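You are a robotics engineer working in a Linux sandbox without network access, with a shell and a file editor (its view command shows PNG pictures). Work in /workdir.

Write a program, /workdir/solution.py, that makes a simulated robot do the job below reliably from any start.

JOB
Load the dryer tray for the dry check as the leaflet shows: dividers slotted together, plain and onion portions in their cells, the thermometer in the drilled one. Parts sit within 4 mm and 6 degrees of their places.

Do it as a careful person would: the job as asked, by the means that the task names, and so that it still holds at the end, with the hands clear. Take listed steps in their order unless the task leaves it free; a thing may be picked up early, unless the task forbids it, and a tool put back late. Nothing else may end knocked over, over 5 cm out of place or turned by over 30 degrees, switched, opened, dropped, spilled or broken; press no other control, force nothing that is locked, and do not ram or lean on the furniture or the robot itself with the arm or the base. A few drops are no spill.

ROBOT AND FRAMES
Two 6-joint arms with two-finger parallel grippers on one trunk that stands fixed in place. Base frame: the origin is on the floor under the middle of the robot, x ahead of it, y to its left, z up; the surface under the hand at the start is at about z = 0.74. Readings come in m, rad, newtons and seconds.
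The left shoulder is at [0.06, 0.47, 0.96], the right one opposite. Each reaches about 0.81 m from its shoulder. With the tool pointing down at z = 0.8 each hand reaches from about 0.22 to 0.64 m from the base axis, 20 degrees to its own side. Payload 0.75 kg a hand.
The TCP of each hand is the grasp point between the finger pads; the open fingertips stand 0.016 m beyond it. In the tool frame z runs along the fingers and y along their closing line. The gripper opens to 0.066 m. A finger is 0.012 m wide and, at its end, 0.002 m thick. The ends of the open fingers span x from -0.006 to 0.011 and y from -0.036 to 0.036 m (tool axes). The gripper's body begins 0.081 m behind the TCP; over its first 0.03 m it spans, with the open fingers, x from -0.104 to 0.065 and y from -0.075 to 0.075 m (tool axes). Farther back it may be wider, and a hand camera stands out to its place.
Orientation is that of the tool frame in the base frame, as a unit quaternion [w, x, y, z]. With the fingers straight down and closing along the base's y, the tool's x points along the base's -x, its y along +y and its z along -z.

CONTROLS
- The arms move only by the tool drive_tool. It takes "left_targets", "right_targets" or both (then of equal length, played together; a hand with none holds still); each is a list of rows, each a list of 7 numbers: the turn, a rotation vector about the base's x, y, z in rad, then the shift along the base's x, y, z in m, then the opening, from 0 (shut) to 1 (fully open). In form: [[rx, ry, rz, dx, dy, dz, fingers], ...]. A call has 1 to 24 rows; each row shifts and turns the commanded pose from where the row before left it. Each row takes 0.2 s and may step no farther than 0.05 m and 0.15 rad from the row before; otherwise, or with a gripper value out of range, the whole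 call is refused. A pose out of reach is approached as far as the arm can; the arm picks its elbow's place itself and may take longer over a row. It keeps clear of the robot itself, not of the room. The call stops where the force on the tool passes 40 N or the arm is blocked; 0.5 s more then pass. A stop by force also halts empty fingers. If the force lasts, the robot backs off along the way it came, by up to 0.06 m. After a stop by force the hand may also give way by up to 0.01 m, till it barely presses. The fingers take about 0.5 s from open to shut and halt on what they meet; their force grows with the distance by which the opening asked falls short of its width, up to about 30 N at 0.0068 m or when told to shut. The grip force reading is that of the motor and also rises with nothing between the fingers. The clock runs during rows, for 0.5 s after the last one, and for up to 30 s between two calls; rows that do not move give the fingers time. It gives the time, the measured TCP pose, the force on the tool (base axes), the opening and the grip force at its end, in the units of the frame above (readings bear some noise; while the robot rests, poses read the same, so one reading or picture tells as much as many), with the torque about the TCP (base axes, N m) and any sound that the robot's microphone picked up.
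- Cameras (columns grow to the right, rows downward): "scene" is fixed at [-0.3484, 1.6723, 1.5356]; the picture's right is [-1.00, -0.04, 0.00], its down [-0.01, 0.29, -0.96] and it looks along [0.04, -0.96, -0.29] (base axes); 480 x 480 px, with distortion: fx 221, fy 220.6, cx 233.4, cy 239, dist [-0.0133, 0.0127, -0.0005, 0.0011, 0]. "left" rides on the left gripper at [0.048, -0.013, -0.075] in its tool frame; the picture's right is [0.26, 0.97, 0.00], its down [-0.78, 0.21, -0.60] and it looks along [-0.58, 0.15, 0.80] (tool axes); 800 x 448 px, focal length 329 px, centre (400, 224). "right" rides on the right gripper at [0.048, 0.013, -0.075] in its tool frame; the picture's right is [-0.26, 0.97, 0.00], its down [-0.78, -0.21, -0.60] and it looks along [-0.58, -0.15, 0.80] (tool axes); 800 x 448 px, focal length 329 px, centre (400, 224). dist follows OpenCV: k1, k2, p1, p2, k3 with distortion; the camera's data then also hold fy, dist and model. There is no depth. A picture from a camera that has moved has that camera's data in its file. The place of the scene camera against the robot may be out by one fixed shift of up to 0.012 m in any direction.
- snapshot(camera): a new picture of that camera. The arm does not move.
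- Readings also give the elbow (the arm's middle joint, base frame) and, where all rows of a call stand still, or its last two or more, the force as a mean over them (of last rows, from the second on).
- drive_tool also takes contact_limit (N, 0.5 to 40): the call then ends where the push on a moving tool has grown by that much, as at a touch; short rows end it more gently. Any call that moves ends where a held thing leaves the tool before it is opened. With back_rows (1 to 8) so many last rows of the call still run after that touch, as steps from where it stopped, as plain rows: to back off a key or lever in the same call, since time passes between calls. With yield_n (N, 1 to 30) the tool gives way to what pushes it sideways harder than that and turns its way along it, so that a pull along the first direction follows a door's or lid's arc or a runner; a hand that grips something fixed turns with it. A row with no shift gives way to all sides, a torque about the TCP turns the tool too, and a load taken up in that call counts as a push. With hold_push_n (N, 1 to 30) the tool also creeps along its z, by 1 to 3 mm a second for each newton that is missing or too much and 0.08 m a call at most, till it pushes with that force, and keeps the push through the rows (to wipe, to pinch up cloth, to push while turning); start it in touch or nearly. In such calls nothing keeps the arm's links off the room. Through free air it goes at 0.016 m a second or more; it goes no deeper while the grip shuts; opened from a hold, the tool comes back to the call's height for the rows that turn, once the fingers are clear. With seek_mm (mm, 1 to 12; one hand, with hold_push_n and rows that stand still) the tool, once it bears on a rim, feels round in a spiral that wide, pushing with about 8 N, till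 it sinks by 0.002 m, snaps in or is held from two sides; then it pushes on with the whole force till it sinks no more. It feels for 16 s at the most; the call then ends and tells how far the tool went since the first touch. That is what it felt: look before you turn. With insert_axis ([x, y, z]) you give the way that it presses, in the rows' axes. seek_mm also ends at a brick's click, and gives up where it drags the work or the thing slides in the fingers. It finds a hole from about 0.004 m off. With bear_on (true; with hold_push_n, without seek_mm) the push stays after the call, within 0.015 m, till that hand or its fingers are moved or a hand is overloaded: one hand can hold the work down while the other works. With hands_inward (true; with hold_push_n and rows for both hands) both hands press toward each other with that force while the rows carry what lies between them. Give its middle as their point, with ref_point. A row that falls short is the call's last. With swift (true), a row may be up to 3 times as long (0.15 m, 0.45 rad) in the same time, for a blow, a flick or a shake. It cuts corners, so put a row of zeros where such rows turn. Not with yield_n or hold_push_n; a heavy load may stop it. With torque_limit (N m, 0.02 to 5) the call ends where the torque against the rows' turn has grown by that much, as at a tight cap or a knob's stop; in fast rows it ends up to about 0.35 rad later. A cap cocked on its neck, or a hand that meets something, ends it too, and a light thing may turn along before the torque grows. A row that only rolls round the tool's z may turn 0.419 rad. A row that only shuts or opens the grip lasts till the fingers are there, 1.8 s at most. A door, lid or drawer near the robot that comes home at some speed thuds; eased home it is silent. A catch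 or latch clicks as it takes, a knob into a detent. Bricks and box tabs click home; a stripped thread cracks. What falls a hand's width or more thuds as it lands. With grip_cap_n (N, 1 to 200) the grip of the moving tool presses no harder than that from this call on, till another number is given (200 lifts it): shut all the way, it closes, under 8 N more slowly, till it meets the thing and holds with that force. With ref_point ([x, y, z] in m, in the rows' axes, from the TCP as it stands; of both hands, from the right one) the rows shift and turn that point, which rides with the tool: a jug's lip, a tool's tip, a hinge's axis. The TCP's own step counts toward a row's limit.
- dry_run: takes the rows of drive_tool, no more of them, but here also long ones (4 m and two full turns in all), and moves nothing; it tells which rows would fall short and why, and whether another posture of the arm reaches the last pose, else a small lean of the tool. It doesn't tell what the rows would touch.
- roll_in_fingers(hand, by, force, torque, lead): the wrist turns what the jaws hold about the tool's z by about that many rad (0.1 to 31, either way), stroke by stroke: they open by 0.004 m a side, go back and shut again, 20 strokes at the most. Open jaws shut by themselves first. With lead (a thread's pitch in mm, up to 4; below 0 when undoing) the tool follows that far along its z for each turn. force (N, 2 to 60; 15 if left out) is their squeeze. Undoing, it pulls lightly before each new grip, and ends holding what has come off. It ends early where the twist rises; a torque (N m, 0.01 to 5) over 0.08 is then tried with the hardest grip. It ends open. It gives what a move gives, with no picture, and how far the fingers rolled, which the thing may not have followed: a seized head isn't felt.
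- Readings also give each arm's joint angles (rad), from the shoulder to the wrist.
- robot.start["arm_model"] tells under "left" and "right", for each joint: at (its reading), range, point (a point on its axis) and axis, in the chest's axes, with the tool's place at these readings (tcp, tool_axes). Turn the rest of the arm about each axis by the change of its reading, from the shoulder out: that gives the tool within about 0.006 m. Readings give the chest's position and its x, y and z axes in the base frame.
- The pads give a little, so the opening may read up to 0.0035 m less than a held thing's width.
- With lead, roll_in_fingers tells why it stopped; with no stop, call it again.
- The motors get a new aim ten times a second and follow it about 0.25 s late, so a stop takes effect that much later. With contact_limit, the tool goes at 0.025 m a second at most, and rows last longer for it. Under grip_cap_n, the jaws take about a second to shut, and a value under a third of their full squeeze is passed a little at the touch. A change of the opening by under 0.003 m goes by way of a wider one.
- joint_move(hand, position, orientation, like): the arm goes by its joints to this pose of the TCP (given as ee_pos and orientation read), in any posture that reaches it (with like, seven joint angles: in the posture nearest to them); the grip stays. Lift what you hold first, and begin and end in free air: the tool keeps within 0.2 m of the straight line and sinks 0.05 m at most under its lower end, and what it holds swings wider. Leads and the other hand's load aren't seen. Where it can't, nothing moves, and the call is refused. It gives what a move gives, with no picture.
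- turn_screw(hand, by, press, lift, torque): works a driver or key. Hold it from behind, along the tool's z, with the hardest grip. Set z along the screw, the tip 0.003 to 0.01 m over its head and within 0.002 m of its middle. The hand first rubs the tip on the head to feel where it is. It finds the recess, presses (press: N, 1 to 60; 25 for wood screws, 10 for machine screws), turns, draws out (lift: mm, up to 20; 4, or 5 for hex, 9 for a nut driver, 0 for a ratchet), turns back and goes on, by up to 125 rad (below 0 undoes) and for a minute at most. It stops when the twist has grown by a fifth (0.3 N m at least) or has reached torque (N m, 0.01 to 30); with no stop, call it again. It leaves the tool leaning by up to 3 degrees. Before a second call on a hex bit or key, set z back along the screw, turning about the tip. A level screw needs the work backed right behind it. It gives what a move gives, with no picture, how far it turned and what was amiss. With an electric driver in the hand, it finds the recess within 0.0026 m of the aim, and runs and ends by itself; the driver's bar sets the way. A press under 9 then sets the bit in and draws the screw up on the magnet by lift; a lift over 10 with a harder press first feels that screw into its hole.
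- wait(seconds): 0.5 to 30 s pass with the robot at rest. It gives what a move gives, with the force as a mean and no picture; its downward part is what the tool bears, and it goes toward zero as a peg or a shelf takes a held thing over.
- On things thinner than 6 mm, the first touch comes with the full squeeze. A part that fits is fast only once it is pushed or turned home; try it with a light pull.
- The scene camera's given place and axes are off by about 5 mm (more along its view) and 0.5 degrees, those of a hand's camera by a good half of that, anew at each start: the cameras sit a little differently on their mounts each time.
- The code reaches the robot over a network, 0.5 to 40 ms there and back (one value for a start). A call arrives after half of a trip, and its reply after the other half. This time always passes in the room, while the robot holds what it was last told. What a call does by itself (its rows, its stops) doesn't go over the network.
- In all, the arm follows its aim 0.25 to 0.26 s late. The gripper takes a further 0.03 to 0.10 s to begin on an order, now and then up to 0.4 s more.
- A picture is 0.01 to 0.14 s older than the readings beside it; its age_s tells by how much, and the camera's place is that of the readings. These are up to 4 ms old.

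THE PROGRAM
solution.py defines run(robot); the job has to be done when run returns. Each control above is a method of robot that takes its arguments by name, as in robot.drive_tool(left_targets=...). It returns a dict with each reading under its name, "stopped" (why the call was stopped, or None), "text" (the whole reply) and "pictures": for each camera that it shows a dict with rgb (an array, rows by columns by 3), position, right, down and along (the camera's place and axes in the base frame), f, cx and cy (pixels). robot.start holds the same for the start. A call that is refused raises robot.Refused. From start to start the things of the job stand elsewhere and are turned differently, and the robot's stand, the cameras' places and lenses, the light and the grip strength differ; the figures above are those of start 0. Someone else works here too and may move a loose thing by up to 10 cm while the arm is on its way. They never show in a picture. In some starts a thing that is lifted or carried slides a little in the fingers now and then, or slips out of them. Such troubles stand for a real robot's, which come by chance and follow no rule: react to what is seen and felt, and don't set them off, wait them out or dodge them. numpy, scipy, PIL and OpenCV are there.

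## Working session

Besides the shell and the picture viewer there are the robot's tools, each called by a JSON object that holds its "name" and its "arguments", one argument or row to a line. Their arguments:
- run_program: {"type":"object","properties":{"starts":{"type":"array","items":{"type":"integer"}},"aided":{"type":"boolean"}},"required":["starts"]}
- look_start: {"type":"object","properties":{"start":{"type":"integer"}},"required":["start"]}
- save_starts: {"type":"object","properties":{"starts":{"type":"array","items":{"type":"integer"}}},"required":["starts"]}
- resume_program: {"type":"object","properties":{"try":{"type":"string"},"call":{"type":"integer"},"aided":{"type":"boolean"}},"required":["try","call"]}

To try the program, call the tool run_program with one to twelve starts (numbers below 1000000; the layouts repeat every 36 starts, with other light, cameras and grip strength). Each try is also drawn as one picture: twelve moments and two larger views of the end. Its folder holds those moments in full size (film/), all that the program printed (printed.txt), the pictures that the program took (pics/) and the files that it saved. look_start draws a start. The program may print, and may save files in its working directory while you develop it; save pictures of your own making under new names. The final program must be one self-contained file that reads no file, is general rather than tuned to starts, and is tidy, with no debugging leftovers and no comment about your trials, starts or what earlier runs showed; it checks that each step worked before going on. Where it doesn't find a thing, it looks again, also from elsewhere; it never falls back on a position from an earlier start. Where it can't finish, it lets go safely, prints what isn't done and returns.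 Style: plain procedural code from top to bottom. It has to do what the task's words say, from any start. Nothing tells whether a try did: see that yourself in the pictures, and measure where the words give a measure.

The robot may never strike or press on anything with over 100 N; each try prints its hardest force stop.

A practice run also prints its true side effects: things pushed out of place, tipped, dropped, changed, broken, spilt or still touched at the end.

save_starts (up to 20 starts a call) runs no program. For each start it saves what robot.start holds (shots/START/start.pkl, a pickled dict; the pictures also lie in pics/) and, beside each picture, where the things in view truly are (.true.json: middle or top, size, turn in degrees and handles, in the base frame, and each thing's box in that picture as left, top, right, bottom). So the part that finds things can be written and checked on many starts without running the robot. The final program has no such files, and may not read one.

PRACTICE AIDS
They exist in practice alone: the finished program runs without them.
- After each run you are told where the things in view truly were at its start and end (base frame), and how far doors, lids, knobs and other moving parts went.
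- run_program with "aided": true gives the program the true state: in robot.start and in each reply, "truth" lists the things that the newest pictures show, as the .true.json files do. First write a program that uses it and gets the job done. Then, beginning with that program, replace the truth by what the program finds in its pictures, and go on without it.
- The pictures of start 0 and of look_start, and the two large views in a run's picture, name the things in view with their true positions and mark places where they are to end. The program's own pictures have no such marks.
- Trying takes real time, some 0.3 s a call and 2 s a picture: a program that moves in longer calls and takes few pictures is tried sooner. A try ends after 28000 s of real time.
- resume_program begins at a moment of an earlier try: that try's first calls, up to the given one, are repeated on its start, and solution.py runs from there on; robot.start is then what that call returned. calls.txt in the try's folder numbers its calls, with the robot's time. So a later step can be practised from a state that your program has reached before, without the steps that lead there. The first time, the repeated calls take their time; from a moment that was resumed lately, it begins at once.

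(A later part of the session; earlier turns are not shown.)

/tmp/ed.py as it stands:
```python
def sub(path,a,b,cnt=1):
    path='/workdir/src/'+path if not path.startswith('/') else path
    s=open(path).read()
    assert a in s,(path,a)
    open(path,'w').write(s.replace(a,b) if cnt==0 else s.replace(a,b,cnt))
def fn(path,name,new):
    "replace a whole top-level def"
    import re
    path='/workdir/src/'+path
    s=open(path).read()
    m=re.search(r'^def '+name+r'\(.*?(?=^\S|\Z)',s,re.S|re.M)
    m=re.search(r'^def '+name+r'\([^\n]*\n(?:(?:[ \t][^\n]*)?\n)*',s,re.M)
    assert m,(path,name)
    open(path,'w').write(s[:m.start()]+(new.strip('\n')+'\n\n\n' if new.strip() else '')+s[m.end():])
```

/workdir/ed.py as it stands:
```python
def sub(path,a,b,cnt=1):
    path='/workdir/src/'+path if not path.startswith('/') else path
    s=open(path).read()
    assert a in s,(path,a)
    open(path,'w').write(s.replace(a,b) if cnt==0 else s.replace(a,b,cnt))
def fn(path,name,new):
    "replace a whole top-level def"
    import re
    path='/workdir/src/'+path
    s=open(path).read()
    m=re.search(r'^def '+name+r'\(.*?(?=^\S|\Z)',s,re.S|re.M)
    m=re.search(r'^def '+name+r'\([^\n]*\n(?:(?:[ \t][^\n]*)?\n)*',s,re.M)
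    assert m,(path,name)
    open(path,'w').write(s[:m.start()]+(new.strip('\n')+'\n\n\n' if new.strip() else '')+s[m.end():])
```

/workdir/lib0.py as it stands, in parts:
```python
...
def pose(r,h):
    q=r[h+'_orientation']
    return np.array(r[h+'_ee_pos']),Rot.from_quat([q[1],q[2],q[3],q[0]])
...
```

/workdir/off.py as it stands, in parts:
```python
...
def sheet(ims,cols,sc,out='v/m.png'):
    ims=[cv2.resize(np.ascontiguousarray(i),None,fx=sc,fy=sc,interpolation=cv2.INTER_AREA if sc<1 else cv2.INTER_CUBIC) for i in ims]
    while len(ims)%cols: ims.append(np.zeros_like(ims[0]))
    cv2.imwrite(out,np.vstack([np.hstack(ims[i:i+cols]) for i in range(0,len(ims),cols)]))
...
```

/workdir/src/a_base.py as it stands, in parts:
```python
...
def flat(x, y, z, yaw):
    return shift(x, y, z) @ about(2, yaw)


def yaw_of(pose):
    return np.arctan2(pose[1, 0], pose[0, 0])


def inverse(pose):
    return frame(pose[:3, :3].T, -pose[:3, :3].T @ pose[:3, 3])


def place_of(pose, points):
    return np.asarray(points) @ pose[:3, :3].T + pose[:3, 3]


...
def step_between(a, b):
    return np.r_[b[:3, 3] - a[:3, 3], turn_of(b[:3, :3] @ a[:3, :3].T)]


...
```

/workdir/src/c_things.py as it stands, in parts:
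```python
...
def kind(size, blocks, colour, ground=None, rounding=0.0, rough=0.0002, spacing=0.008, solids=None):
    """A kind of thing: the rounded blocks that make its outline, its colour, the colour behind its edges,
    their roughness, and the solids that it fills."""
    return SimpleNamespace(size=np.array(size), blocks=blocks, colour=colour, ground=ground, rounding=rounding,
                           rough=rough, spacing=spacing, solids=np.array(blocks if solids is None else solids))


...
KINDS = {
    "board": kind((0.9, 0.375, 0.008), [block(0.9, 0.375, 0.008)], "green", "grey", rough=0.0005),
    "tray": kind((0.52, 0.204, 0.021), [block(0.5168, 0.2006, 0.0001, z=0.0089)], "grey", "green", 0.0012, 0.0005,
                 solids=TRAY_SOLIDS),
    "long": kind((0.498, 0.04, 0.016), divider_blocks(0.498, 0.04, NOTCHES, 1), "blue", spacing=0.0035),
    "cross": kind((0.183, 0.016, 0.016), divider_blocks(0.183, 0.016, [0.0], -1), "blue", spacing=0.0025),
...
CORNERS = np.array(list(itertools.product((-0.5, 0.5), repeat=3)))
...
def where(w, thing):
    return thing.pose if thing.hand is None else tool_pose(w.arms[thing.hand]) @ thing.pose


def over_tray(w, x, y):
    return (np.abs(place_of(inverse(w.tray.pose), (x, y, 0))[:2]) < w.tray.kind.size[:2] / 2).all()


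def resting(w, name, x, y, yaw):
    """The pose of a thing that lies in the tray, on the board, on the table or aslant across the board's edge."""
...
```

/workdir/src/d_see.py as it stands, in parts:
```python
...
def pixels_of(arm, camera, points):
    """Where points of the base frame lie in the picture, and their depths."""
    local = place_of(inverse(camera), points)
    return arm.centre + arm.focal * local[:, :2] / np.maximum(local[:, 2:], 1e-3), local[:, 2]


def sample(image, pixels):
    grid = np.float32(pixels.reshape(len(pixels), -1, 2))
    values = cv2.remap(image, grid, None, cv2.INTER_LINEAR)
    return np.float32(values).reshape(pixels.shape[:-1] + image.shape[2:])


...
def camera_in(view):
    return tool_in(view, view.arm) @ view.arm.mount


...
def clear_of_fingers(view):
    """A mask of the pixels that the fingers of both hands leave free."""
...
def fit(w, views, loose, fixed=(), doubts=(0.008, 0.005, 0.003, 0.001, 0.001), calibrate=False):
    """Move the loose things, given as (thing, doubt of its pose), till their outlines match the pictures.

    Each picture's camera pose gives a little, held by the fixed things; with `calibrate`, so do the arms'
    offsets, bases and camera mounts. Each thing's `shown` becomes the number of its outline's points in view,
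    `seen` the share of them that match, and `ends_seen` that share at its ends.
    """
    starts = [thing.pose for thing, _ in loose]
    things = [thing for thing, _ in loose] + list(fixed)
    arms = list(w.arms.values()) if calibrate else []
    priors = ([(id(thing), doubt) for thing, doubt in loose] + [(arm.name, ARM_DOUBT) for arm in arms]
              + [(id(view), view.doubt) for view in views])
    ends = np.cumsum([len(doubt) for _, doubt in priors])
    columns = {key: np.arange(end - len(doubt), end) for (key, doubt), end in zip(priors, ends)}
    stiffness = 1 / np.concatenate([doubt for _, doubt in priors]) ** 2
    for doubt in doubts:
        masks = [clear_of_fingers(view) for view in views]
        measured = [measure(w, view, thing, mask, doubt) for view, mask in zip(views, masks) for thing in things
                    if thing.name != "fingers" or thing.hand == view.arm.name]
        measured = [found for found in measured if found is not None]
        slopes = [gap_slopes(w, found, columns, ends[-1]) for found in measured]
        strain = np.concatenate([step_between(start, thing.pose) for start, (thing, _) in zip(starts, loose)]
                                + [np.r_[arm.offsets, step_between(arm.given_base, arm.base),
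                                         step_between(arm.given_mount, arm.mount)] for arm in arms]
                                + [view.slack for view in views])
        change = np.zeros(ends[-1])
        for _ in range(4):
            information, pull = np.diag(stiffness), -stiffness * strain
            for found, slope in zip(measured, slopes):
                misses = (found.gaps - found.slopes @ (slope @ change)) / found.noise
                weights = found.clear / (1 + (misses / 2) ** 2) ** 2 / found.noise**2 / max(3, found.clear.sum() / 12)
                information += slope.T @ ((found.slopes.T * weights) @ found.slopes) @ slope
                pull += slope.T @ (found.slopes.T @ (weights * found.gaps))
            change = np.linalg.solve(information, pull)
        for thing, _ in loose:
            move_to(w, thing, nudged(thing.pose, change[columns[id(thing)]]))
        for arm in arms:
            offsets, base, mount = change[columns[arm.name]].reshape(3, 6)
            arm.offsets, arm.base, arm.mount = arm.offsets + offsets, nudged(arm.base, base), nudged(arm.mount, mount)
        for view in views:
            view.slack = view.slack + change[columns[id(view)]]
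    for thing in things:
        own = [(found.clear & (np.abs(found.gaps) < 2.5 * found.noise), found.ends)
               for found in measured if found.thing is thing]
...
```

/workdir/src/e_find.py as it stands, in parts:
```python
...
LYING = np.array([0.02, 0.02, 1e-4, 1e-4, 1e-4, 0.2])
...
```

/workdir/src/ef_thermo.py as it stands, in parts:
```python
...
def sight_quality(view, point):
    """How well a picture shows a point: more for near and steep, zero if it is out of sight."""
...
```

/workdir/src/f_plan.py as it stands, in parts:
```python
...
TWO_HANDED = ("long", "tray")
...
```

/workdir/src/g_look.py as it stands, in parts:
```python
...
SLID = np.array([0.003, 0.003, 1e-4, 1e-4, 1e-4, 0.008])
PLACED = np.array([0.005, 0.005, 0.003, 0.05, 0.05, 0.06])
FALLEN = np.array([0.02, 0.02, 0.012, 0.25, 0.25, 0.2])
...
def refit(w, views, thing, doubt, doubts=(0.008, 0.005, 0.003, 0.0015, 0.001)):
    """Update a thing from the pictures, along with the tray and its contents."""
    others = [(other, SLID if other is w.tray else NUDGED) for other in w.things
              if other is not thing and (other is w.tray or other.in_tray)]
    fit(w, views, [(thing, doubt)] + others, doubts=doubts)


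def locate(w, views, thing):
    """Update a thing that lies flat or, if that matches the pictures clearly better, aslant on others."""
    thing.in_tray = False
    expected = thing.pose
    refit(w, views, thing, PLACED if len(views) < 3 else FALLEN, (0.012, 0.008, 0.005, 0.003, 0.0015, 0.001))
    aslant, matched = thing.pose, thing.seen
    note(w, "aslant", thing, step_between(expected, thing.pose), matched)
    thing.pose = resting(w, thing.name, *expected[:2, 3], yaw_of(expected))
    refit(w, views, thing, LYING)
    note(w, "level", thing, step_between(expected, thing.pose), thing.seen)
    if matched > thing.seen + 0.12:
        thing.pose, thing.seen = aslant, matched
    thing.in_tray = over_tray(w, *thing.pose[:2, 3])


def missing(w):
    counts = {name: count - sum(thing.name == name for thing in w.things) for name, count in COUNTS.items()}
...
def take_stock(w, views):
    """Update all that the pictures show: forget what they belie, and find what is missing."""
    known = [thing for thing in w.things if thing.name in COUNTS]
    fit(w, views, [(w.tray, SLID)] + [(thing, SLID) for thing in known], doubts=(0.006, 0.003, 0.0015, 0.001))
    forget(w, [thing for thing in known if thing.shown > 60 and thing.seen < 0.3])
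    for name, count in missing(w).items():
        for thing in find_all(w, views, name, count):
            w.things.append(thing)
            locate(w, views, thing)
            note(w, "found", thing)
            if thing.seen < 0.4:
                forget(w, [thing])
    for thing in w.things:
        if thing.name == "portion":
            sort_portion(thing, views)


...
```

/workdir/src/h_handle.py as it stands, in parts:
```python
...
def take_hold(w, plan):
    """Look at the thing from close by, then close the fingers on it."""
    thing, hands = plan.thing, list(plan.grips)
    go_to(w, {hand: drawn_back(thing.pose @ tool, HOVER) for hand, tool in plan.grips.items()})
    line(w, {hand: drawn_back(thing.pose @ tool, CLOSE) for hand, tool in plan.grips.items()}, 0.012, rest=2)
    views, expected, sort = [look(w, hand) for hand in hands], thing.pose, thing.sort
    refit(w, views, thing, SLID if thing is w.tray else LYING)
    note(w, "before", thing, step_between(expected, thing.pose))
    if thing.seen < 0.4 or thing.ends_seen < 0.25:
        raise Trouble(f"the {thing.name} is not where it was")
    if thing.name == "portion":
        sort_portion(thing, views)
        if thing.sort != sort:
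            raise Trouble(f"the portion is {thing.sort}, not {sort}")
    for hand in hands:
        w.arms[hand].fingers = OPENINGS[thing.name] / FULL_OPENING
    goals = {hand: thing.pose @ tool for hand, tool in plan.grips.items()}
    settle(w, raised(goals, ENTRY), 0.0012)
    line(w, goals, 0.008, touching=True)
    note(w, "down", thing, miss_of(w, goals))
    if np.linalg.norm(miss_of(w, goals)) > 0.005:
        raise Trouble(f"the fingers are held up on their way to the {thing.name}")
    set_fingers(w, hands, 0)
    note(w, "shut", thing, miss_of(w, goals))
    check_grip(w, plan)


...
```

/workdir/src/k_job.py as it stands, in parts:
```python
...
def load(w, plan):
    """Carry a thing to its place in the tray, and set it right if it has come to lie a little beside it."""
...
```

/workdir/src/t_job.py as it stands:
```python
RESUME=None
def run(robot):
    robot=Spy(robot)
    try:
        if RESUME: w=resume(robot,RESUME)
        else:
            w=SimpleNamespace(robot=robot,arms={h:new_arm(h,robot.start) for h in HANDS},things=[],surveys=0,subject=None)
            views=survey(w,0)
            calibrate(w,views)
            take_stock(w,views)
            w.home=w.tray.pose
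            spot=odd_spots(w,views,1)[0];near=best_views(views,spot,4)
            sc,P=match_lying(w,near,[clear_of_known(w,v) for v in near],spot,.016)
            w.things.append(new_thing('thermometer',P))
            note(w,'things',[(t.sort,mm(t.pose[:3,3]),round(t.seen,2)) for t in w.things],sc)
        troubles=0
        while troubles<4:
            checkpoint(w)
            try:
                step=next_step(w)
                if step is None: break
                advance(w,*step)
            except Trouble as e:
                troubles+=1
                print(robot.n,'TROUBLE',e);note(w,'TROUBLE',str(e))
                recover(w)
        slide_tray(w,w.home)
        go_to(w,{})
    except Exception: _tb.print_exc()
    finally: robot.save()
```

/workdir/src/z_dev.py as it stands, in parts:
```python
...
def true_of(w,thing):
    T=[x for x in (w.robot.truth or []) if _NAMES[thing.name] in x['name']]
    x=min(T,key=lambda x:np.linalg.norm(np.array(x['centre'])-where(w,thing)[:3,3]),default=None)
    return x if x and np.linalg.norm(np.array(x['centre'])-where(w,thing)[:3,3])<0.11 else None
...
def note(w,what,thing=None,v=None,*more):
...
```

View /workdir/v/m.png

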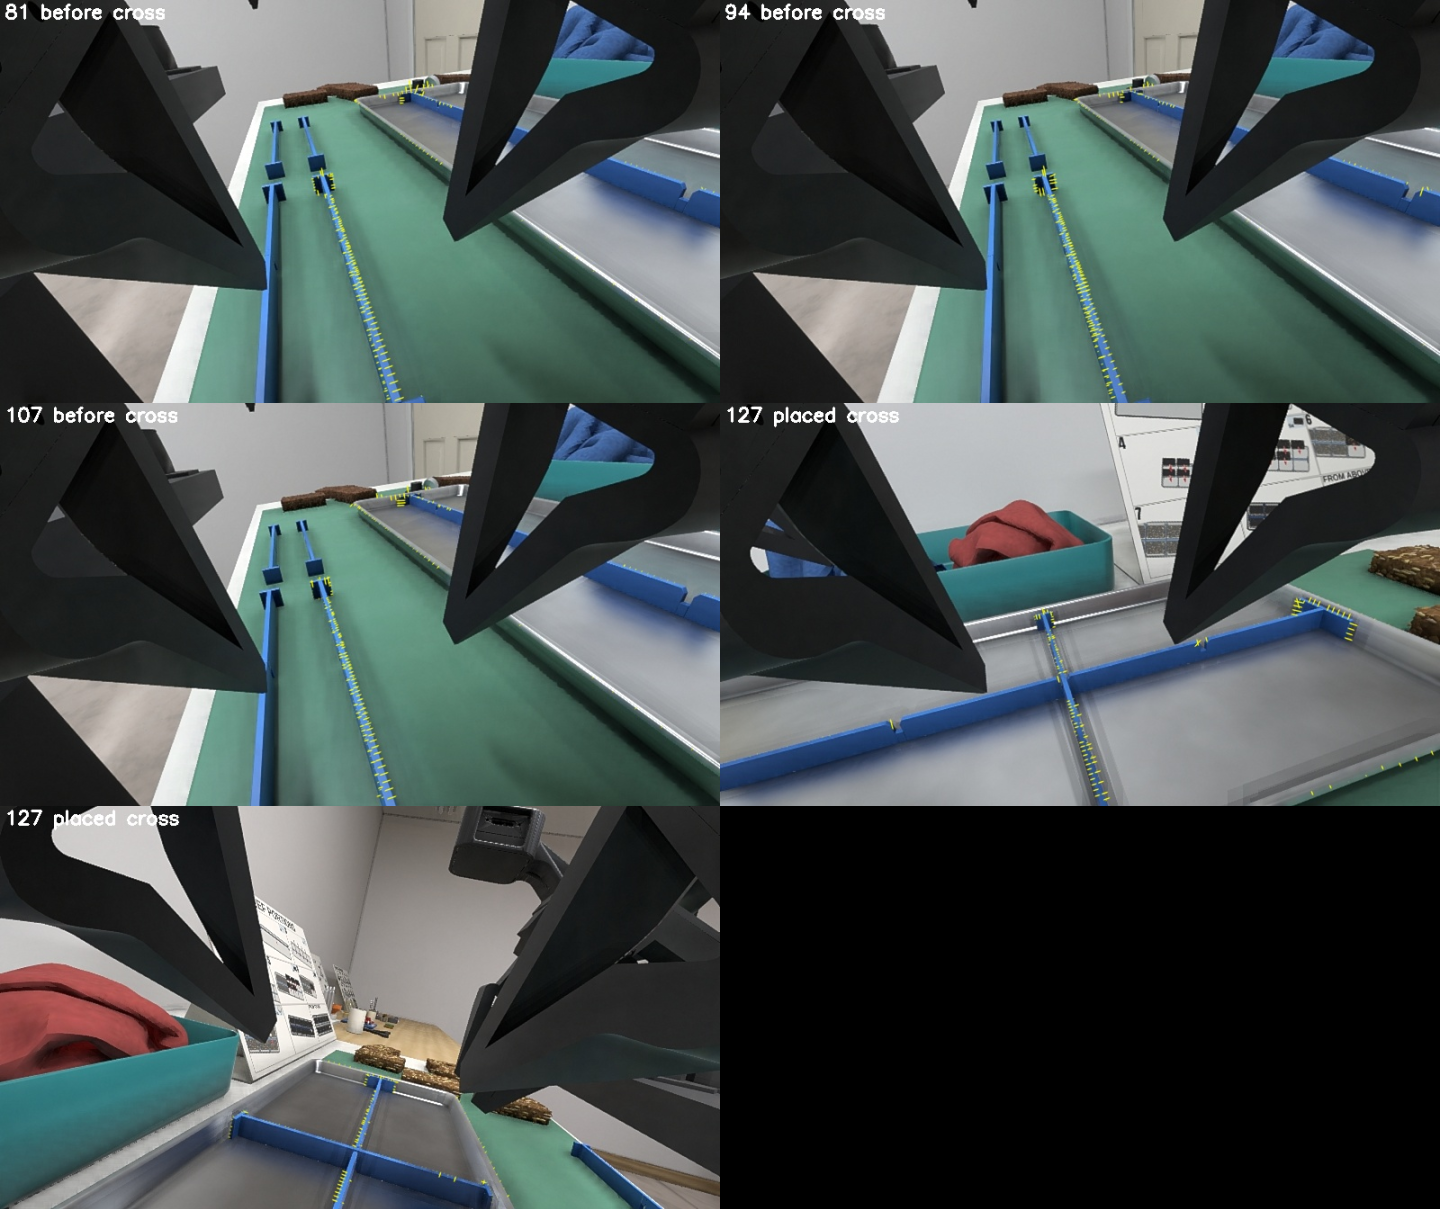

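```bash
cd /workdir && python - <<'EOF'
from ed import *
D='d_see.py'
sub(D,'''    starts = [thing.pose for thing, _ in loose]
''','')
sub(D,'''        strain = np.concatenate([step_between(start, thing.pose) for start, (thing, _) in zip(starts, loose)]
                                + [np.r_[arm.offsets, step_between(arm.given_base, arm.base),
                                         step_between(arm.given_mount, arm.mount)] for arm in arms]
                                + [view.slack for view in views])
''','')
sub(D,'''    for doubt in doubts:
        masks''','''    strain = np.concatenate([np.zeros(6 * len(loose))]
                            + [np.r_[arm.offsets, step_between(arm.given_base, arm.base),
                                     step_between(arm.given_mount, arm.mount)] for arm in arms]
                            + [view.slack for view in views])
    for doubt in doubts:
        masks''')
sub(D,'''        for thing, _ in loose:
            move_to''','''        strain += change
        for thing, _ in loose:
            move_to''')
G='g_look.py'
sub(G,'PLACED = np.array([0.005, 0.005, 0.003, 0.05, 0.05, 0.06])','STILL = np.array([0.003, 0.003, 1e-4, 1e-4, 1e-4, 0.04])\nPLACED = np.array([0.005, 0.005, 0.003, 0.05, 0.05, 0.06])')
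fn(G,'locate','''
def locate(w, views, thing):
    """Update a thing that lies flat or, if that matches the pictures clearly better, aslant on others."""
    thing.in_tray = False
    expected = thing.pose
    refit(w, views, thing, PLACED if len(views) < 3 else FALLEN, (0.012, 0.008, 0.005, 0.003, 0.0015, 0.001))
    aslant, matched = thing.pose, thing.seen
    note(w, "aslant", thing, step_between(expected, thing.pose), matched)
    thing.pose = resting(w, thing.name, *expected[:2, 3], yaw_of(expected))
    refit(w, views, thing, LYING)
    note(w, "level", thing, step_between(expected, thing.pose), thing.seen)
    rise = place_of(aslant, CORNERS * thing.kind.size)[:, 2].max() - thing.pose[2, 3] - thing.kind.size[2] / 2
    if matched > thing.seen + 0.1 and rise > 0.003:
        thing.pose, thing.seen = aslant, matched
    thing.in_tray = over_tray(w, *thing.pose[:2, 3])
''')
H='h_handle.py'
sub(H,'refit(w, views, thing, SLID if thing is w.tray else LYING)','refit(w, views, thing, SLID if thing.name in TWO_HANDED else STILL)')
sub(H,'if thing.seen < 0.4 or thing.ends_seen < 0.25:','if thing.seen < 0.4:')
EOF
./build.sh t_job.py
cat > rp.py <<'EOF'
# replay kept fits: rp.py run  [calls]
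import sys,pickle,glob,numpy as np,solution as S
np.set_printoptions(precision=1,suppress=True,linewidth=200)
def get(f):
    w,(thing,views,truth)=pickle.load(open(f,'rb'))
    for t in w.things: t.kind=S.KINDS[t.name]
    thing.kind=S.KINDS[thing.name]
    w.robot=S.SimpleNamespace(truth=truth)
    return w,thing,views
def files(run,tag='*'):
    return sorted(glob.glob(f'runs/{run}*/k_*_{tag}.pkl'),key=lambda f:(f.split('/')[1],int(f.split('k_')[1].split('_')[0])))
def truepose(w,thing):
    x=S.true_of(w,thing)
    return None if x is None else S.flat(*x['centre'],np.radians(x['yaw']))
def err(w,thing):
    a,t=truepose(w,thing),truepose(w,w.tray)
    if a is None or t is None: return None
    a=S.inverse(t)@a;b=S.inverse(w.tray.pose)@S.where(w,thing)
    return np.r_[(b[:3,3]-a[:3,3])*1000,(np.degrees(S.yaw_of(b)-S.yaw_of(a))+90)%180-90]
EOF
```

```text
(no output)
```

{"name": "run_program", "arguments": {
  "starts": [37,53],
  "aided": true
}}

```text
start 37: the program ran to its end; ended at 687 s after 428 calls; force stops 0; side effects: none; picture: runs/016_start37/film.png
truly, at the start (base frame, m): dryer tray middle [0.579, 0.02, 0.758], turned -90.0 degrees; long divider middle [0.431, 0.02, 0.756], turned -90.0 degrees; cross divider middle [0.348, 0.135, 0.756], turned -90.0 degrees; cross divider middle [0.348, -0.095, 0.756], turned -90.0 degrees; cross divider middle [0.388, 0.135, 0.756], turned -90.0 degrees; cross divider middle [0.388, -0.095, 0.756], turned -90.0 degrees; plain beef portion middle [0.331, 0.331, 0.759], turned -86.0 degrees; plain beef portion middle [0.406, 0.425, 0.759], turned -3.0 degrees; plain beef portion middle [0.449, 0.54, 0.751], turned -1.0 degrees; plain beef portion middle [0.565, 0.509, 0.755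], turned -69.0 degrees; onion beef portion middle [0.386, -0.295, 0.759], turned 3.0 degrees; onion beef portion middle [0.345, -0.452, 0.756], turned -74.0 degrees; onion beef portion middle [0.448, -0.507, 0.751], turned -105.0 degrees; onion beef portion middle [0.507, -0.36, 0.759], turned 99.0 degrees; onion beef portion middle [0.626, -0.295, 0.759], turned 3.0 degrees; drilled onion portion middle [0.623, -0.424, 0.759], turned -178.0 degrees
truly, at the end (base frame, m): dryer tray middle [0.578, 0.016, 0.758], turned -90.0 degrees; long divider middle [0.578, 0.018, 0.759], turned -90.0 degrees; cross divider middle [0.579, 0.166, 0.759], turned -176.0 degrees; cross divider middle [0.577, -0.129, 0.759], turned 180.0 degrees; cross divider middle [0.578, -0.031, 0.759], turned 179.0 degrees; plain beef portion middle [0.331, 0.331, 0.759], turned -86.0 degrees; plain beef portion middle [0.406, 0.425, 0.759], turned -3.0 degrees; plain beef portion middle [0.449, 0.54, 0.751], turned -1.0 degrees; plain beef portion middle [0.627, 0.121, 0.762], turned -90.0 degrees; onion beef portion middle [0.386, -0.295, 0.759], turned 3.0 degrees; onion beef portion middle [0.345, -0.452, 0.756], turned -74.0 degrees; onion beef portion middle [0.448, -0.507, 0.751], turned -105.0 degrees; onion beef portion middle [0.507, -0.36, 0.759], turned 99.0 degrees; onion beef portion middle [0.626, -0.295, 0.759], turned 3.0 degrees; drilled onion portion middle [0.623, -0.424, 0.759], turned -178.0 degrees; button thermometer middle [0.63, 0.33, 0.768], turned -177.0 degrees
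158 TROUBLE the cross sits badly in the fingers
224 TROUBLE the cross sits badly in the fingers
309 TROUBLE the fingers are held up on their way to the portion
402 TROUBLE the portion is onion, not plain
calls 428 pictures 115 real s 720 cpu 130

start 53: the program ran to its end; ended at 749 s after 478 calls; force stops 0; side effects: none; picture: runs/016_start53/film.png
truly, at the start (base frame, m): dryer tray middle [0.528, 0.027, 0.758], turned -90.0 degrees; long divider middle [0.38, 0.027, 0.756], turned -90.0 degrees; cross divider middle [0.298, 0.143, 0.756], turned -90.0 degrees; cross divider middle [0.297, -0.087, 0.756], turned -90.0 degrees; cross divider middle [0.338, 0.142, 0.756], turned -90.0 degrees; cross divider middle [0.337, -0.088, 0.756], turned -90.0 degrees; plain beef portion middle [0.462, 0.41, 0.759], turned -74.0 degrees; plain beef portion middle [0.357, 0.432, 0.759], turned -3.0 degrees; plain beef portion middle [0.672, 0.38, 0.756], turned -6.0 degrees; plain beef portion middle [0.444, 0.544, 0.751], turned -35.0 degrees; onion beef portion middle [0.334, -0.288, 0.759], turned 3.0 degrees; onion beef portion middle [0.548, -0.492, 0.751], turned 63.0 degrees; onion beef portion middle [0.454, -0.288, 0.759], turned -5.0 degrees; onion beef portion middle [0.541, -0.374, 0.759], turned -9.0 degrees; onion beef portion middle [0.39, -0.378, 0.759], turned -20.0 degrees; drilled onion portion middle [0.399, -0.482, 0.751], turned -175.0 degrees
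truly, at the end (base frame, m): dryer tray middle [0.531, 0.027, 0.758], turned -90.0 degrees; long divider middle [0.532, 0.025, 0.759], turned -90.0 degrees; cross divider middle [0.532, 0.173, 0.759], turned -180.0 degrees; cross divider middle [0.532, -0.123, 0.759], turned -180.0 degrees; cross divider middle [0.531, -0.024, 0.759], turned 180.0 degrees; plain beef portion middle [0.578, 0.124, 0.762], turned -90.0 degrees; plain beef portion middle [0.579, 0.224, 0.762], turned -89.0 degrees; plain beef portion middle [0.672, 0.38, 0.756], turned -6.0 degrees; onion beef portion middle [0.334, -0.288, 0.759], turned 3.0 degrees; onion beef portion middle [0.548, -0.492, 0.751], turned 63.0 degrees; onion beef portion middle [0.454, -0.288, 0.759], turned -5.0 degrees; onion beef portion middle [0.541, -0.374, 0.759], turned -9.0 degrees; onion beef portion middle [0.39, -0.378, 0.759], turned -20.0 degrees; drilled onion portion middle [0.399, -0.482, 0.751], turned -175.0 degrees; thermometer stand middle [0.587, 0.386, 0.758], turned -90.0 degrees
124 TROUBLE the cross sits badly in the fingers
234 TROUBLE the portion is onion, not plain
430 TROUBLE no plain portion is left
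457 TROUBLE no plain portion is left
calls 478 pictures 119 real s 776 cpu 131
```

```bash
cd /workdir && cat > nt.sh <<'EOF'
#!/bin/sh
# compact notes
grep -v -E "checkpoint|aslant|level|^[0-9]+ (down|entry|shut|things)" runs/$1*/notes.txt | sed -e 's/ 0\.0/ 0/g; s/ -0\.0/ 0/g; s/est-true/e/; s/seen //; s/| true/|/' | cut -c1-140
EOF
chmod +x nt.sh; ./nt.sh 016_start37 | sed -n '8,200p'
```

```text
65 slid to long 2.6 1.6 0 0 0 0.3 0.83/0.57 n321 | -1 2 1 y0 t0 e -0.3 0.8 -0.5 y0.2
70 before long -2.5 -0.2 0 0 0 0 0.71/0.86 n185 | -1 2 1 y0 t0 e 0.1 -1.0 -0.5 y0.1
78 slid long -1.2 -0.7 0 
83 slid to long -0.4 0.9 0 0 0 0.1 0.87/0.83 n170 | -1 2 1 y0 t0 e 0.5 -1.5 -0.5 y0.0
83 == plan cross right lean40 off-23 yaw0 cost 3.8 from 393.1 136.6 756.1 gap 060 wanted 0.144
88 before tray 0.6 0.3 0 0 0 0.1 0.81/0.85 n100 | 578 20 758 y-90 t0 e 6.8 3.8 0.8 y0.7
94 slid tray -1.3 -0.4 -1.7 
99 slid to tray 0.6 -0.7 0 0 0 -0.1 0.93/0.86 n116 | 518 20 758 y-90 t0 e 7.0 2.8 0.8 y0.4
99 == plan cross right lean20 off-17 yaw0 cost 1.2 from 394.9 -93.2 756.1 gap 001 wanted 085
102 before cross 1.2 1.1 0 0 0 0.1 0.56/0.40 n167 | 115 -130 -2 y0 t0 e -1.7 1.2 -0.7 y0.3
111 held cross -0.5 -1.2 -0.7 -0.1 -0.3 -0.8 0.60/0.68 n174 | 53 2 30 y-90 t1 e -0.7 -0.1 -0.9 y0.7
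115 lower cross 0 -1.4 -2.1 
120 placed cross -0.4 1.4 -0.8 0 0 -1.2 0.82/0.67 n206 | 48 2 1 y-91 t0 e 0 -0.3 -0.9 y-0.0
120 == plan cross left lean10 off-17 yaw0 cost 0.6 from 393.1 136.6 756.1 gap 001 wanted 085
124 before cross -1.2 0.5 0 0 0 -0.2 0.84/0.46 n181 | -115 -130 -2 y0 t0 e -0.2 -1.3 -0.8 y-0.1
133 held cross 1.4 1.0 -0.3 0 0 0.3 0.59/0.52 n181 | -54 0 30 y-90 t1 e 0.5 -0.7 -0.3 y-0.3
137 lower cross 1.2 -0.7 0.9 
142 placed cross -1.0 0.9 -0.8 0 0 0.4 0.87/0.76 n219 | -51 2 1 y-90 t0 e -0.6 -1.2 -0.9 y0.6
142 == plan cross right lean0 off-17 yaw0 cost 0.4 from 354.9 -93.2 756.0 gap 033 wanted 085
145 before cross -5.0 -0.2 0 0 0 -0.1 0.61/0.00 n182 | 178 -176 -2 y0 t0 e -62.9 0 -0.9 y-0.1
154 held cross 1.3 -0.4 -0.3 0.5 0 0 0.44/0.06 n169 | 150 -59 32 y-90 t1 e 0.7 60.9 -1.5 y0.1
154 held cross -1.7 -0.3 -0.4 0.4 -0.3 -0.2 0.40/0.03 n172 | 150 -59 32 y-90 t1 e 0.5 63.8 -1.4 y0.2
154 held cross 2.5 -0.4 -0.3 0.4 0.2 0 0.45/0.03 n170 | 150 -59 32 y-90 t1 e 0.8 59.8 -1.5 y0.1
154 held cross -11.2 -0.3 -0.4 0.4 -0.1 -0.1 0.40/0.09 n170 | 150 -59 32 y-90 t1 e 0.6 73.4 -1.4 y0.3
154 held cross -11.7 -0.2 -0.5 0.4 -0.3 -0.2 0.38/0.06 n168 | 150 -59 32 y-90 t1 e 0.5 74.0 -1.3 y0.4
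154 held cross -9.9 -0.4 0.6 0.5 0.9 0 0.35/0.03 n171 | 150 -59 32 y-90 t1 e 0.7 72.3 -2.4 y0.2
154 held cross 11.9 -0.4 -0.4 0.5 0 0 0.49/0.03 n169 | 150 -59 32 y-90 t1 e 0.7 50.5 -1.3 y0.3
154 held cross 12.0 -0.3 -0.6 0.4 -0.2 -0.2 0.51/0.06 n169 | 150 -59 32 y-90 t1 e 0.6 50.4 -1.2 y0.4
154 held cross 12.0 -0.4 -0.4 0.4 0.1 0 0.51/0.06 n170 | 150 -59 32 y-90 t1 e 0.8 50.6 -1.4 y0.3
158 TROUBLE the cross sits badly in the fingers 
167 found cross  0.39/0.04 n457 | 180 -176 -2 y0 t0 e -62.9 0.2 -0.9 y-0.1
167 found cross  0.77/0.70 n370 | 180 -176 -2 y0 t0 e 0 0 -0.8 y-0.1
167 == plan cross right lean0 off-17 yaw0 cost 0.4 from 351.2 -158.6 756.0 gap 033 wanted 086
170 before cross -0.3 0.4 0 0 0 0.1 0.83/0.62 n197 | 180 -176 -2 y0 t0 e -0.4 0.7 -0.8 y-0.2
179 held cross -0.3 -0.4 -0.1 0.4 0.5 -0.2 0.84/0.74 n172 | 147 3 32 y-90 t0 e -0.2 -0.7 -1.4 y0.0
182 lower cross -0.5 0.4 0.4 
187 placed cross -0.4 -0.5 -0.5 0 0 0 0.85/0.67 n234 | 148 2 1 y-90 t0 e 0.1 -0.1 -0.9 y0.1
187 == plan cross left lean0 off-17 yaw-179 cost 0.4 from 353.0 137.4 756.0 gap 034 wanted 085
190 before cross 0.8 -1.4 0 0 0 -0.3 0.95/0.83 n170 | -115 -170 -2 y0 t0 e 3.2 -0.9 -0.9 y0.3
200 held cross -0.6 1.2 0.1 0.1 -0.2 0 0.68/0.81 n178 | -154 4 29 y-90 t1 e -3.4 -1.2 -0.5 y-0.3
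202 lower cross 0.2 1.2 -1.8 
207 placed cross 0.2 -1.9 -0.6 0 0 0.1 0.89/0.86 n214 | -148 2 1 y-90 t0 e -2.6 -0.9 -0.9 y0.2
207 == plan cross right lean-20 off-17 yaw-179 cost 1.5 from 526.7 -28.6 758.9 gap 033 wanted 085
211 before cross -1.0 3.8 0 0 0 0.2 0.67/0.62 n151 | 49 2 1 y-91 t0 e -2.4 -0.5 -1.0 y0.4
221 held cross 2.2 -0.3 -2.4 0.8 -0.4 0 0.59/0.21 n184 | 50 2 33 y-90 t1 e -0.7 1.2 1.8 y0.5
221 held cross 4.3 -0.3 -1.5 0.3 -0.5 0.2 0.58/0.29 n186 | 50 2 33 y-90 t1 e -0.7 3.2 1.8 y0.1
221 held cross 1.7 -0.2 -2.6 0.9 1.1 0 0.43/0.11 n186 | 50 2 33 y-90 t1 e -0.6 0.4 1.9 y0.6
221 held cross -6.4 0 -5.3 0.1 -0.3 -0.2 0.50/0.09 n185 | 50 2 33 y-90 t1 e -0.4 -8.2 1.7 y0.5
221 held cross -6.3 -0.3 -4.4 0.5 -1.2 -0.1 0.43/0.00 n165 | 50 2 33 y-90 t1 e -0.6 -7.7 0.9 y0.5
221 held cross -5.6 0 -5.4 0.3 0.5 -0.2 0.39/0.09 n183 | 50 2 33 y-90 t1 e -0.4 -7.4 2.1 y0.5
221 held cross 9.3 -0.2 0.4 0.3 -0.3 0 0.54/0.08 n186 | 50 2 33 y-90 t1 e -0.7 8.5 1.7 y0.4
221 held cross 7.2 -0.2 -0.6 0.1 -2.2 -0.2 0.37/0.05 n186 | 50 2 33 y-90 t1 e -0.5 6.2 2.0 y0.5
221 held cross 11.5 -0.2 0.6 0.3 0.3 -0.2 0.45/0.03 n183 | 50 2 33 y-90 t1 e -0.8 10.5 2.3 y0.5
224 TROUBLE the cross sits badly in the fingers 
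234 found cross  0.73/0.42 n225 | 49 3 1 y-91 t0 e -1.6 -0.3 -0.6 y0.4
234 == plan long left lean-5 off190 yaw90 right lean-5 off-190 yaw90 cost 0.2 from 527.6 24.2 759.1 gap inf wanted 085
238 before long 0 -1.0 0 0 0 0.2 0.69/0.71 n223 | 0 3 1 y0 t0 e -0.4 -0.5 -0.6 y0.2
244 slid long 0.2 -0.8 -2.1 
249 slid to long 1.0 0 0 0 0 0.1 0.76/0.86 n217 | 1 0 1 y0 t0 e -1.0 0.2 -0.5 y-0.1
249 == plan cross right lean-5 off17 yaw-179 cost 1.3 from 530.1 -125.2 758.6 gap inf wanted 085
252 before cross -1.0 0.5 0 0 0 0.3 0.78/0.00 n162 | 149 0 1 y-90 t0 e -2.3 3.6 -1.1 y0.7
261 held cross -4.2 -0.8 -0.6 0.6 0.1 -0.4 0.84/0.86 n174 | 151 -4 34 y-90 t0 e -0.8 0.1 -1.0 y0.5
265 lower cross 0.2 0.4 -1.2 
270 placed cross -0.3 1.7 -0.7 0 0 0.3 0.86/0.89 n236 | 151 -1 1 y-90 t0 e -2.8 0.4 -0.7 y0.2
270 == plan plain left lean20 off0 yaw-89 cost 0.5 from 568.5 511.8 755.6 gap inf wanted 085
274 before portion 0.2 -0.9 0 0 0 0.1 0.94/0.89 n72 plain 0.20 0.94 q12 | -489 46 -3 y21 t5 e 0.8 -3.0 -0.1 y-0.0
281 held portion -0.6 0.6 -2.0 -0.3 -1.0 -0.2 0.78/0.83 n31 | -99 52 37 y-3 t2 e -3.9 -4.5 -0.4 y3.2
284 lower portion 0.4 -0.5 -1.3 
288 placed portion 1.6 -1.3 -0.2 0 0 -3.0 0.92/0.89 n72 | -95 49 4 y-3 t0 e -3.2 -0.9 -0.7 y0.0
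291 before portion -0.5 -0.2 0 0 0 -0.1 0.93/0.89 n67 plain 0.22 0.94 q29 | -95 49 4 y-3 t0 e -3.3 -1.0 -0.7 y-0.1
298 held portion 1.0 0.6 -1.6 -0.2 0.1 -0.4 0.78/0.00 n31 | -94 50 39 y0 t0 e -5.2 -3.3 -0.4 y0.3
298 held portion 4.7 0.7 2.5 -0.1 -9.3 -0.5 0.77/0.89 n30 | -94 50 39 y0 t0 e -6.2 -2.9 -5.8 y0.4
300 lower portion 0.2 -0.9 -2.3 
304 placed portion 1.1 -2.9 -0.2 0 0 -0.3 0.92/0.89 n72 | -93 49 4 y0 t0 e -3.6 -1.4 -0.7 y-0.3
307 before portion 0.2 0.2 0 0 0 0.1 0.92/0.89 n71 plain 0.22 0.94 q29 | -93 49 4 y0 t0 e -3.6 -1.6 -0.7 y-0.3
309 TROUBLE the fingers are held up on their way to the portion 
318 found portion  0.97/0.97 n226 plain 0.22 0.94 q29 | -93 49 4 y0 t0 e -3.5 -0.4 -0.7 y-0.5
318 == plan cross left lean-5 off-17 yaw0 cost 1.0 from 525.6 167.3 758.8 gap inf wanted 085
321 before cross 1.3 1.3 0 0 0 -0.2 0.95/0.75 n155 | -145 1 1 y-90 t0 e -1.2 1.5 -1.0 y-0.2
330 held cross 1.2 1.3 -0.4 -0.3 -0.2 0.5 0.58/0.61 n185 | -150 0 34 y-91 t0 e 1.4 -0.7 -0.6 y0.1
333 lower cross -0.8 0 0.3 
338 placed cross 0.7 -2.0 -0.8 0 0 1.0 0.85/0.63 n230 | -149 2 1 y-90 t0 e 3.2 0.1 -0.7 y0.6
342 before cross -1.5 -1.9 0 0 0 0 0.71/0.75 n141 | -149 2 1 y-90 t0 e 3.7 -0.3 -0.7 y0.5
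351 held cross 0.8 0.5 -0.5 0 0.2 0 0.60/0.64 n184 | -152 2 32 y-91 t0 e 0.8 0.2 0.2 y0.4
355 lower cross 1.5 -1.6 -0.9 
360 placed cross -1.2 1.2 -0.8 0 0 0.3 0.82/0.77 n210 | -150 0 1 y-90 t0 e 1.0 -0.4 -0.6 y0.2
360 == plan plain left lean25 off0 yaw-89 cost 1.5 from 573.0 116.7 761.9 gap inf wanted 084
363 before portion 1.0 1.5 0 0 0 -1.1 0.92/0.83 n70 plain 0.22 0.94 q29 | -97 49 4 y-2 t0 e 1.4 -0.3 -0.8 y-0.2
371 held portion 0.5 0.1 -1.1 0.1 0.5 0 0.87/0.89 n33 | -102 46 37 y0 t0 e 6.3 -1.2 0.5 y0.0
373 lower portion 0.1 -0.7 -1.0 
377 placed portion 0.6 0.1 -0.2 0 0 0 0.91/0.89 n73 | -106 48 4 y0 t0 e 6.4 -0.9 -0.7 y0.0
377 == plan cross left lean-10 off-17 yaw-179 cost 0.6 from 523.3 73.2 759.0 gap 033 wanted 086
380 before cross 0.9 -1.3 0 0 0 -3.1 0.89/0.75 n140 | -51 0 1 y-94 t0 e 3.5 -0.2 -0.7 y0.2
389 held cross -0.6 -0.7 0 -0.3 0 -0.2 0.71/0.77 n142 | -53 0 29 y-90 t0 e 3.2 -0.5 -0.7 y0.0
393 lower cross 1.6 -0.9 -0.9 
398 placed cross -0.8 0.8 -0.8 0 0 -0.4 0.83/0.93 n215 | -51 -1 1 y-91 t0 e 2.4 0.3 -0.7 y0.5
398 == plan plain left lean5 off0 yaw-89 cost 0 from 452.3 540.3 751.0 gap 030 wanted 084
402 before portion 0 2.2 0 0 0 0 0.94/0.94 n84 plain 0.21 0.92 q8 | -520 -70 -7 y89 t0 e 1.3 3.0 -0.7 y-0.1
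402 TROUBLE the portion is onion, not plain 
411 found portion  0.98/0.98 n256 onion 0.39 0.91 q46 | -520 -70 -7 y89 t0 e 0.3 -2.0 -0.6 y0.1
415 before tray -1.8 2.9 0 0 0 0.2 0.77/0.28 n106 | 519 20 758 y-90 t0 e 6.1 6.2 0.6 y0.6
422 slid tray 1.2 0.1 -0.1 
427 slid to tray -0.6 3.6 0 0 0 -0.3 0.56/0.00 n116 | 578 16 758 y-90 t0 e 6.4 10.7 0.8 y0.1
```

```bash
cd /workdir && grep "shut portion" runs/016*/notes.txt | cut -c1-100; ./nt.sh 016_start53 | grep -E "portion|TROUBLE" | cut -c1-130; cat > o13.py <<'EOF'
from rp import *
import cv2,off
tiles=[];rows=[]
for f in files('016','before')+files('016','found'):
    w,thing,views=get(f)
    for v in views:
        for t in w.things:
            if t.name!='portion' or t.hand: continue
            q=S.sight_quality(v,S.place_of(t.pose,(0,0,.011)))
            if q<8: continue
            x=S.true_of(w,t)
            if x is None: continue
            top=np.stack(np.meshgrid(np.arange(-72,73),np.arange(-40,41),[22]),-1).reshape(-1,3)/2000
            px=S.pixels_of(v.arm,S.camera_in(v),S.place_of(t.pose,top))[0].reshape(81,145,2)
            im=S.sample(v.rgb,px);free=S.sample(S.clear_of_fingers(v),px)>250
            if free.mean()<.6: continue
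            rows.append((x['name'][:5],q,im*v.arm.gains,free,f))
pickle.dump(rows,open('v/tops.pkl','wb'));print(len(rows))
rows.sort(key=lambda r:(r[0],-r[1]))
for k in('plain','onion','drill'):
    R=[r for r in rows if r[0]==k];R=[R[int(i)] for i in np.linspace(0,len(R)-1,min(len(R),16))] if R else []
    for r in R:
        im=np.ascontiguousarray(np.uint8(np.clip(r[2][...,::-1]*1.6,0,255)));cv2.putText(im,'%d'%r[1],(2,12),0,.4,(255,255,255));tiles.append(im)
off.sheet(tiles,8,1.2)
EOF
export OMP_NUM_THREADS=1 OPENBLAS_NUM_THREADS=1; python o13.py
```

```text
runs/016_start37/notes.txt:277 shut portion -2.5 -0.7 -1.0 w 56.9 66.1
runs/016_start37/notes.txt:294 shut portion -1.5 1.6 -0.5 w 57.1 66.1
runs/016_start37/notes.txt:367 shut portion 0.1 1.3 -0.8 w 56.8 66.1
runs/016_start53/notes.txt:300 shut portion 0.5 1.7 -0.4 w 56.9 66.0
runs/016_start53/notes.txt:318 shut portion 0.1 -0.8 3.3 w 57.0 66.0
runs/016_start53/notes.txt:337 shut portion 0.8 1.1 -0.9 w 56.6 66.0
runs/016_start53/notes.txt:357 shut portion -0.9 -0.2 -1.4 w 56.9 66.0
runs/016_start53/notes.txt:376 shut portion 1.1 -2.0 1.7 w 56.8 66.0
runs/016_start53/notes.txt:394 shut portion 1.9 -0.9 1.1 w 56.7 66.0
runs/016_start53/notes.txt:445 shut portion -1.3 0.3 0.2 w 57.0 65.9
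124 TROUBLE the cross sits badly in the fingers 
234 before portion -1.2 -1.0 0 0 0 -0.3 0.94/0.89 n72 plain 0.25 0.94 q10 | -353 144 -2 y84 t6 e 0.7 -0.6 -1.1 y-0.3
234 TROUBLE the portion is onion, not plain 
243 found portion  0.98/0.98 n257 onion 0.36 0.90 q38 | -353 144 -2 y84 t6 e -1.1 -2.6 -1.0 y-0.1
297 before portion 0.4 -0.2 0 0 0 0.3 0.93/0.89 n71 plain 0.24 0.92 q16 | -383 -66 1 y16 t0 e -0.4 -2.4 -1.0 y0.6
304 held portion 0.7 -0.2 -1.3 0.2 0.7 0.1 0.88/0.89 n36 | -99 45 33 y0 t0 e -1.9 -0.4 -0.2 y-0.5
307 lower portion 1.9 1.1 -1.9 
311 placed portion -2.9 -2.0 -0.6 0 0 -0.1 0.92/0.89 n69 | -96 45 4 y0 t0 e -1.5 -1.4 -1.1 y-0.1
315 before portion 0.1 0.4 0 0 0 0.1 0.85/0.94 n84 plain 0.24 0.92 q29 | -96 45 4 y0 t0 e -1.0 -1.5 -1.1 y0.1
322 held portion 0.1 0.3 -0.2 0 -1.1 0 0.80/0.00 n20 | -100 47 34 y-1 t0 e -0.7 -1.6 -0.7 y0.6
322 held portion -0.4 -0.3 2.4 0.1 -9.4 -0.2 0.75/0.60 n23 | -100 47 34 y-1 t0 e -0.2 -0.9 -3.4 y0.7
326 lower portion -2.3 0.1 -4.4 
330 placed portion 1.7 0.8 -0.6 0 0 0.1 0.72/0.88 n84 | -99 50 4 y0 t0 e -1.3 -1.8 -1.1 y0.1
334 before portion 0.2 -0.4 0 0 0 0.2 0.94/0.94 n84 plain 0.25 0.95 q9 | -517 -84 -7 y55 t0 e 0.9 -3.5 -1.1 y-0.0
341 held portion 0.2 -0.7 -1.2 0.1 0.5 0.1 0.76/0.67 n50 | -100 -44 33 y180 t0 e -0.4 -0.7 0 y0.4
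345 lower portion 0 1.3 -1.0 
349 placed portion 0.5 1.1 -0.6 0 0 0.8 0.68/0.65 n85 | -98 -46 4 y180 t0 e -2.6 0 -1.1 y0.8
352 before portion -0.1 -0.3 0 0 0 0.1 0.94/0.94 n85 plain 0.24 0.94 q10 | -405 -171 1 y87 t0 e -1.0 -1.5 -1.1 y-0.1
361 held portion 0.4 0.4 0.4 0 0.1 0.1 0.88/0.87 n35 | -198 47 33 y-1 t0 e -2.4 -2.0 -0.7 y0.8
365 lower portion -3.5 -0.1 -3.9 
369 placed portion 2.8 -4.0 -0.6 0 0 -0.4 0.79/0.61 n71 | -197 52 4 y0 t0 e 1.9 -2.6 -1.1 y-0.4
372 before portion -0.3 2.3 0 0 0 -0.1 0.77/0.56 n68 plain 0.34 0.92 q47 | -197 52 4 y0 t0 e 0.2 -2.6 -1.1 y-0.4
380 held portion 1.4 -0.5 -0.6 0 0.9 0.2 0.87/0.89 n34 | -199 48 38 y0 t0 e -2.2 -2.3 -0.7 y-0.5
383 lower portion 1.9 -1.7 -0.2 
387 placed portion -2.1 0.3 -0.6 0 0 0.4 0.82/0.56 n69 | -198 47 4 y0 t0 e -1.3 -2.6 -1.1 y0.4
390 before portion -0.1 0.4 0 0 0 -0.2 0.85/0.61 n68 plain 0.29 0.93 q50 | -198 47 4 y0 t0 e -1.4 -2.5 -1.1 y0.2
398 held portion 0.8 -1.0 -1.0 0 1.1 0.3 0.81/0.60 n22 | -200 49 33 y0 t0 e -2.2 -2.2 -0.4 y-0.6
402 lower portion -1.0 0.5 -2.4 
406 placed portion 0.2 -2.9 -0.6 0 0 0.2 0.83/0.61 n71 | -196 49 4 y0 t0 e -0.1 -2.2 -1.1 y0.2
430 TROUBLE no plain portion is left 
440 before portion 0.7 -0.1 0 0 0 -0.1 0.93/0.89 n66 plain 0.30 0.91 q59 | -99 50 4 y0 t0 e -2.9 -0.7 -1.1 y-0.3
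449 held portion 0.2 0.7 -1.2 -0.2 -0.2 -0.4 0.83/0.89 n30 | -95 48 35 y0 t1 e -3.4 -1.6 -0.6 y0.2
453 lower portion 0.7 -1.0 -0.7 
457 placed portion 0.2 -0.1 -0.6 0 0 -0.3 0.92/0.89 n69 | -97 47 4 y0 t0 e -2.4 -0.3 -1.1 y-0.3
457 TROUBLE no plain portion is left 
463 found portion  0.97/0.97 n219 plain 0.30 0.91 q59 | -97 47 4 y0 t0 e -0.9 -0.6 -1.1 y-0.5
32
```

View /workdir/v/m.png

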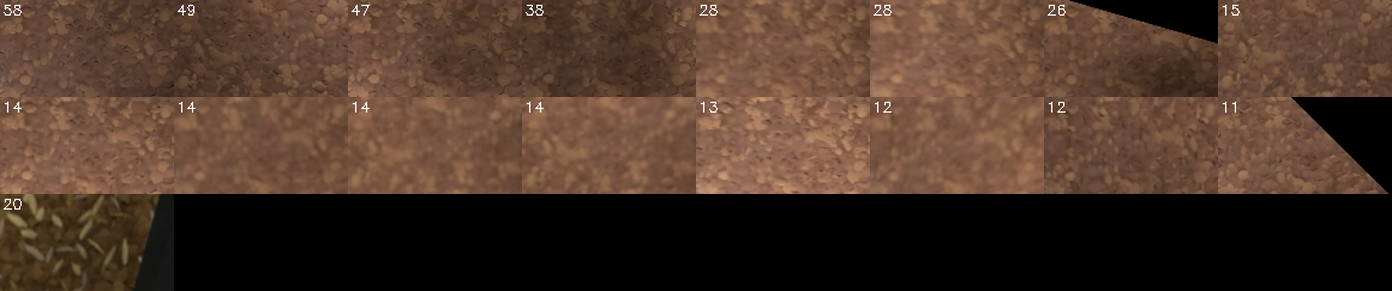

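```bash
cd /workdir && ls runs/016_start53/pics | head -12; ls runs/010_start14/pics | head -8; head -8 runs/016_start53/calls.txt | cut -c1-150; cat src/t_survey.py; ls -la runs/010_start14/log.pkl runs/016_start53/log.pkl
```

```text
000_left.json
000_left.png
000_right.json
000_right.png
000_scene.json
000_scene.png
002_left.json
002_left.png
003_right.json
003_right.png
006_left.json
006_left.png
000_left.json
000_left.png
000_right.json
000_right.png
000_scene.json
000_scene.png
002_left.json
002_left.png
1 2.6 s drive_tool
2 2.6 s snapshot
3 2.6 s snapshot
4 5.2 s drive_tool
5 5.2 s snapshot
6 5.2 s snapshot
7 7.8 s drive_tool
8 7.8 s snapshot
SURVEY = [(0.30, 0.33, 0.98, 0, -5), (0.36, 0.54, 0.98, 0, -5), (0.55, 0.54, 0.96, 0, 0), (0.54, 0.33, 0.96, 0, 0),
          (0.52, 0.40, 0.93, -100, -10), (0.45, 0.24, 0.87, -85, 20), (0.37, 0.15, 0.85, -15, 25), (0.47, 0.16, 0.92, 0, -10),
          (0.40, 0.14, 0.88, 85, -15), (0.42, 0.30, 0.94, 50, 10)]
def run(robot):
    robot=Spy(robot)
    w=SimpleNamespace(robot=robot,arms={h:new_arm(h,robot.start) for h in HANDS})
    for x,y,z,yaw,lean in SURVEY:
        goals={h:flat(x,y*a.side,z,np.radians(yaw)*a.side)@about(1,np.pi-np.radians(lean)) for h,a in w.arms.items()}
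        s=travel(w,goals,rest=2)
        if s or 'reach' in robot.last['text']: print(x,y,s,robot.last['text'][-300:])
        for h in HANDS: robot.snapshot(camera=h)
    robot.save()
-rw-r--r-- 1 agent agent 24397962 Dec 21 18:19 runs/010_start14/log.pkl
-rw-r--r-- 1 agent agent  4931856 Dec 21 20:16 runs/016_start53/log.pkl
```

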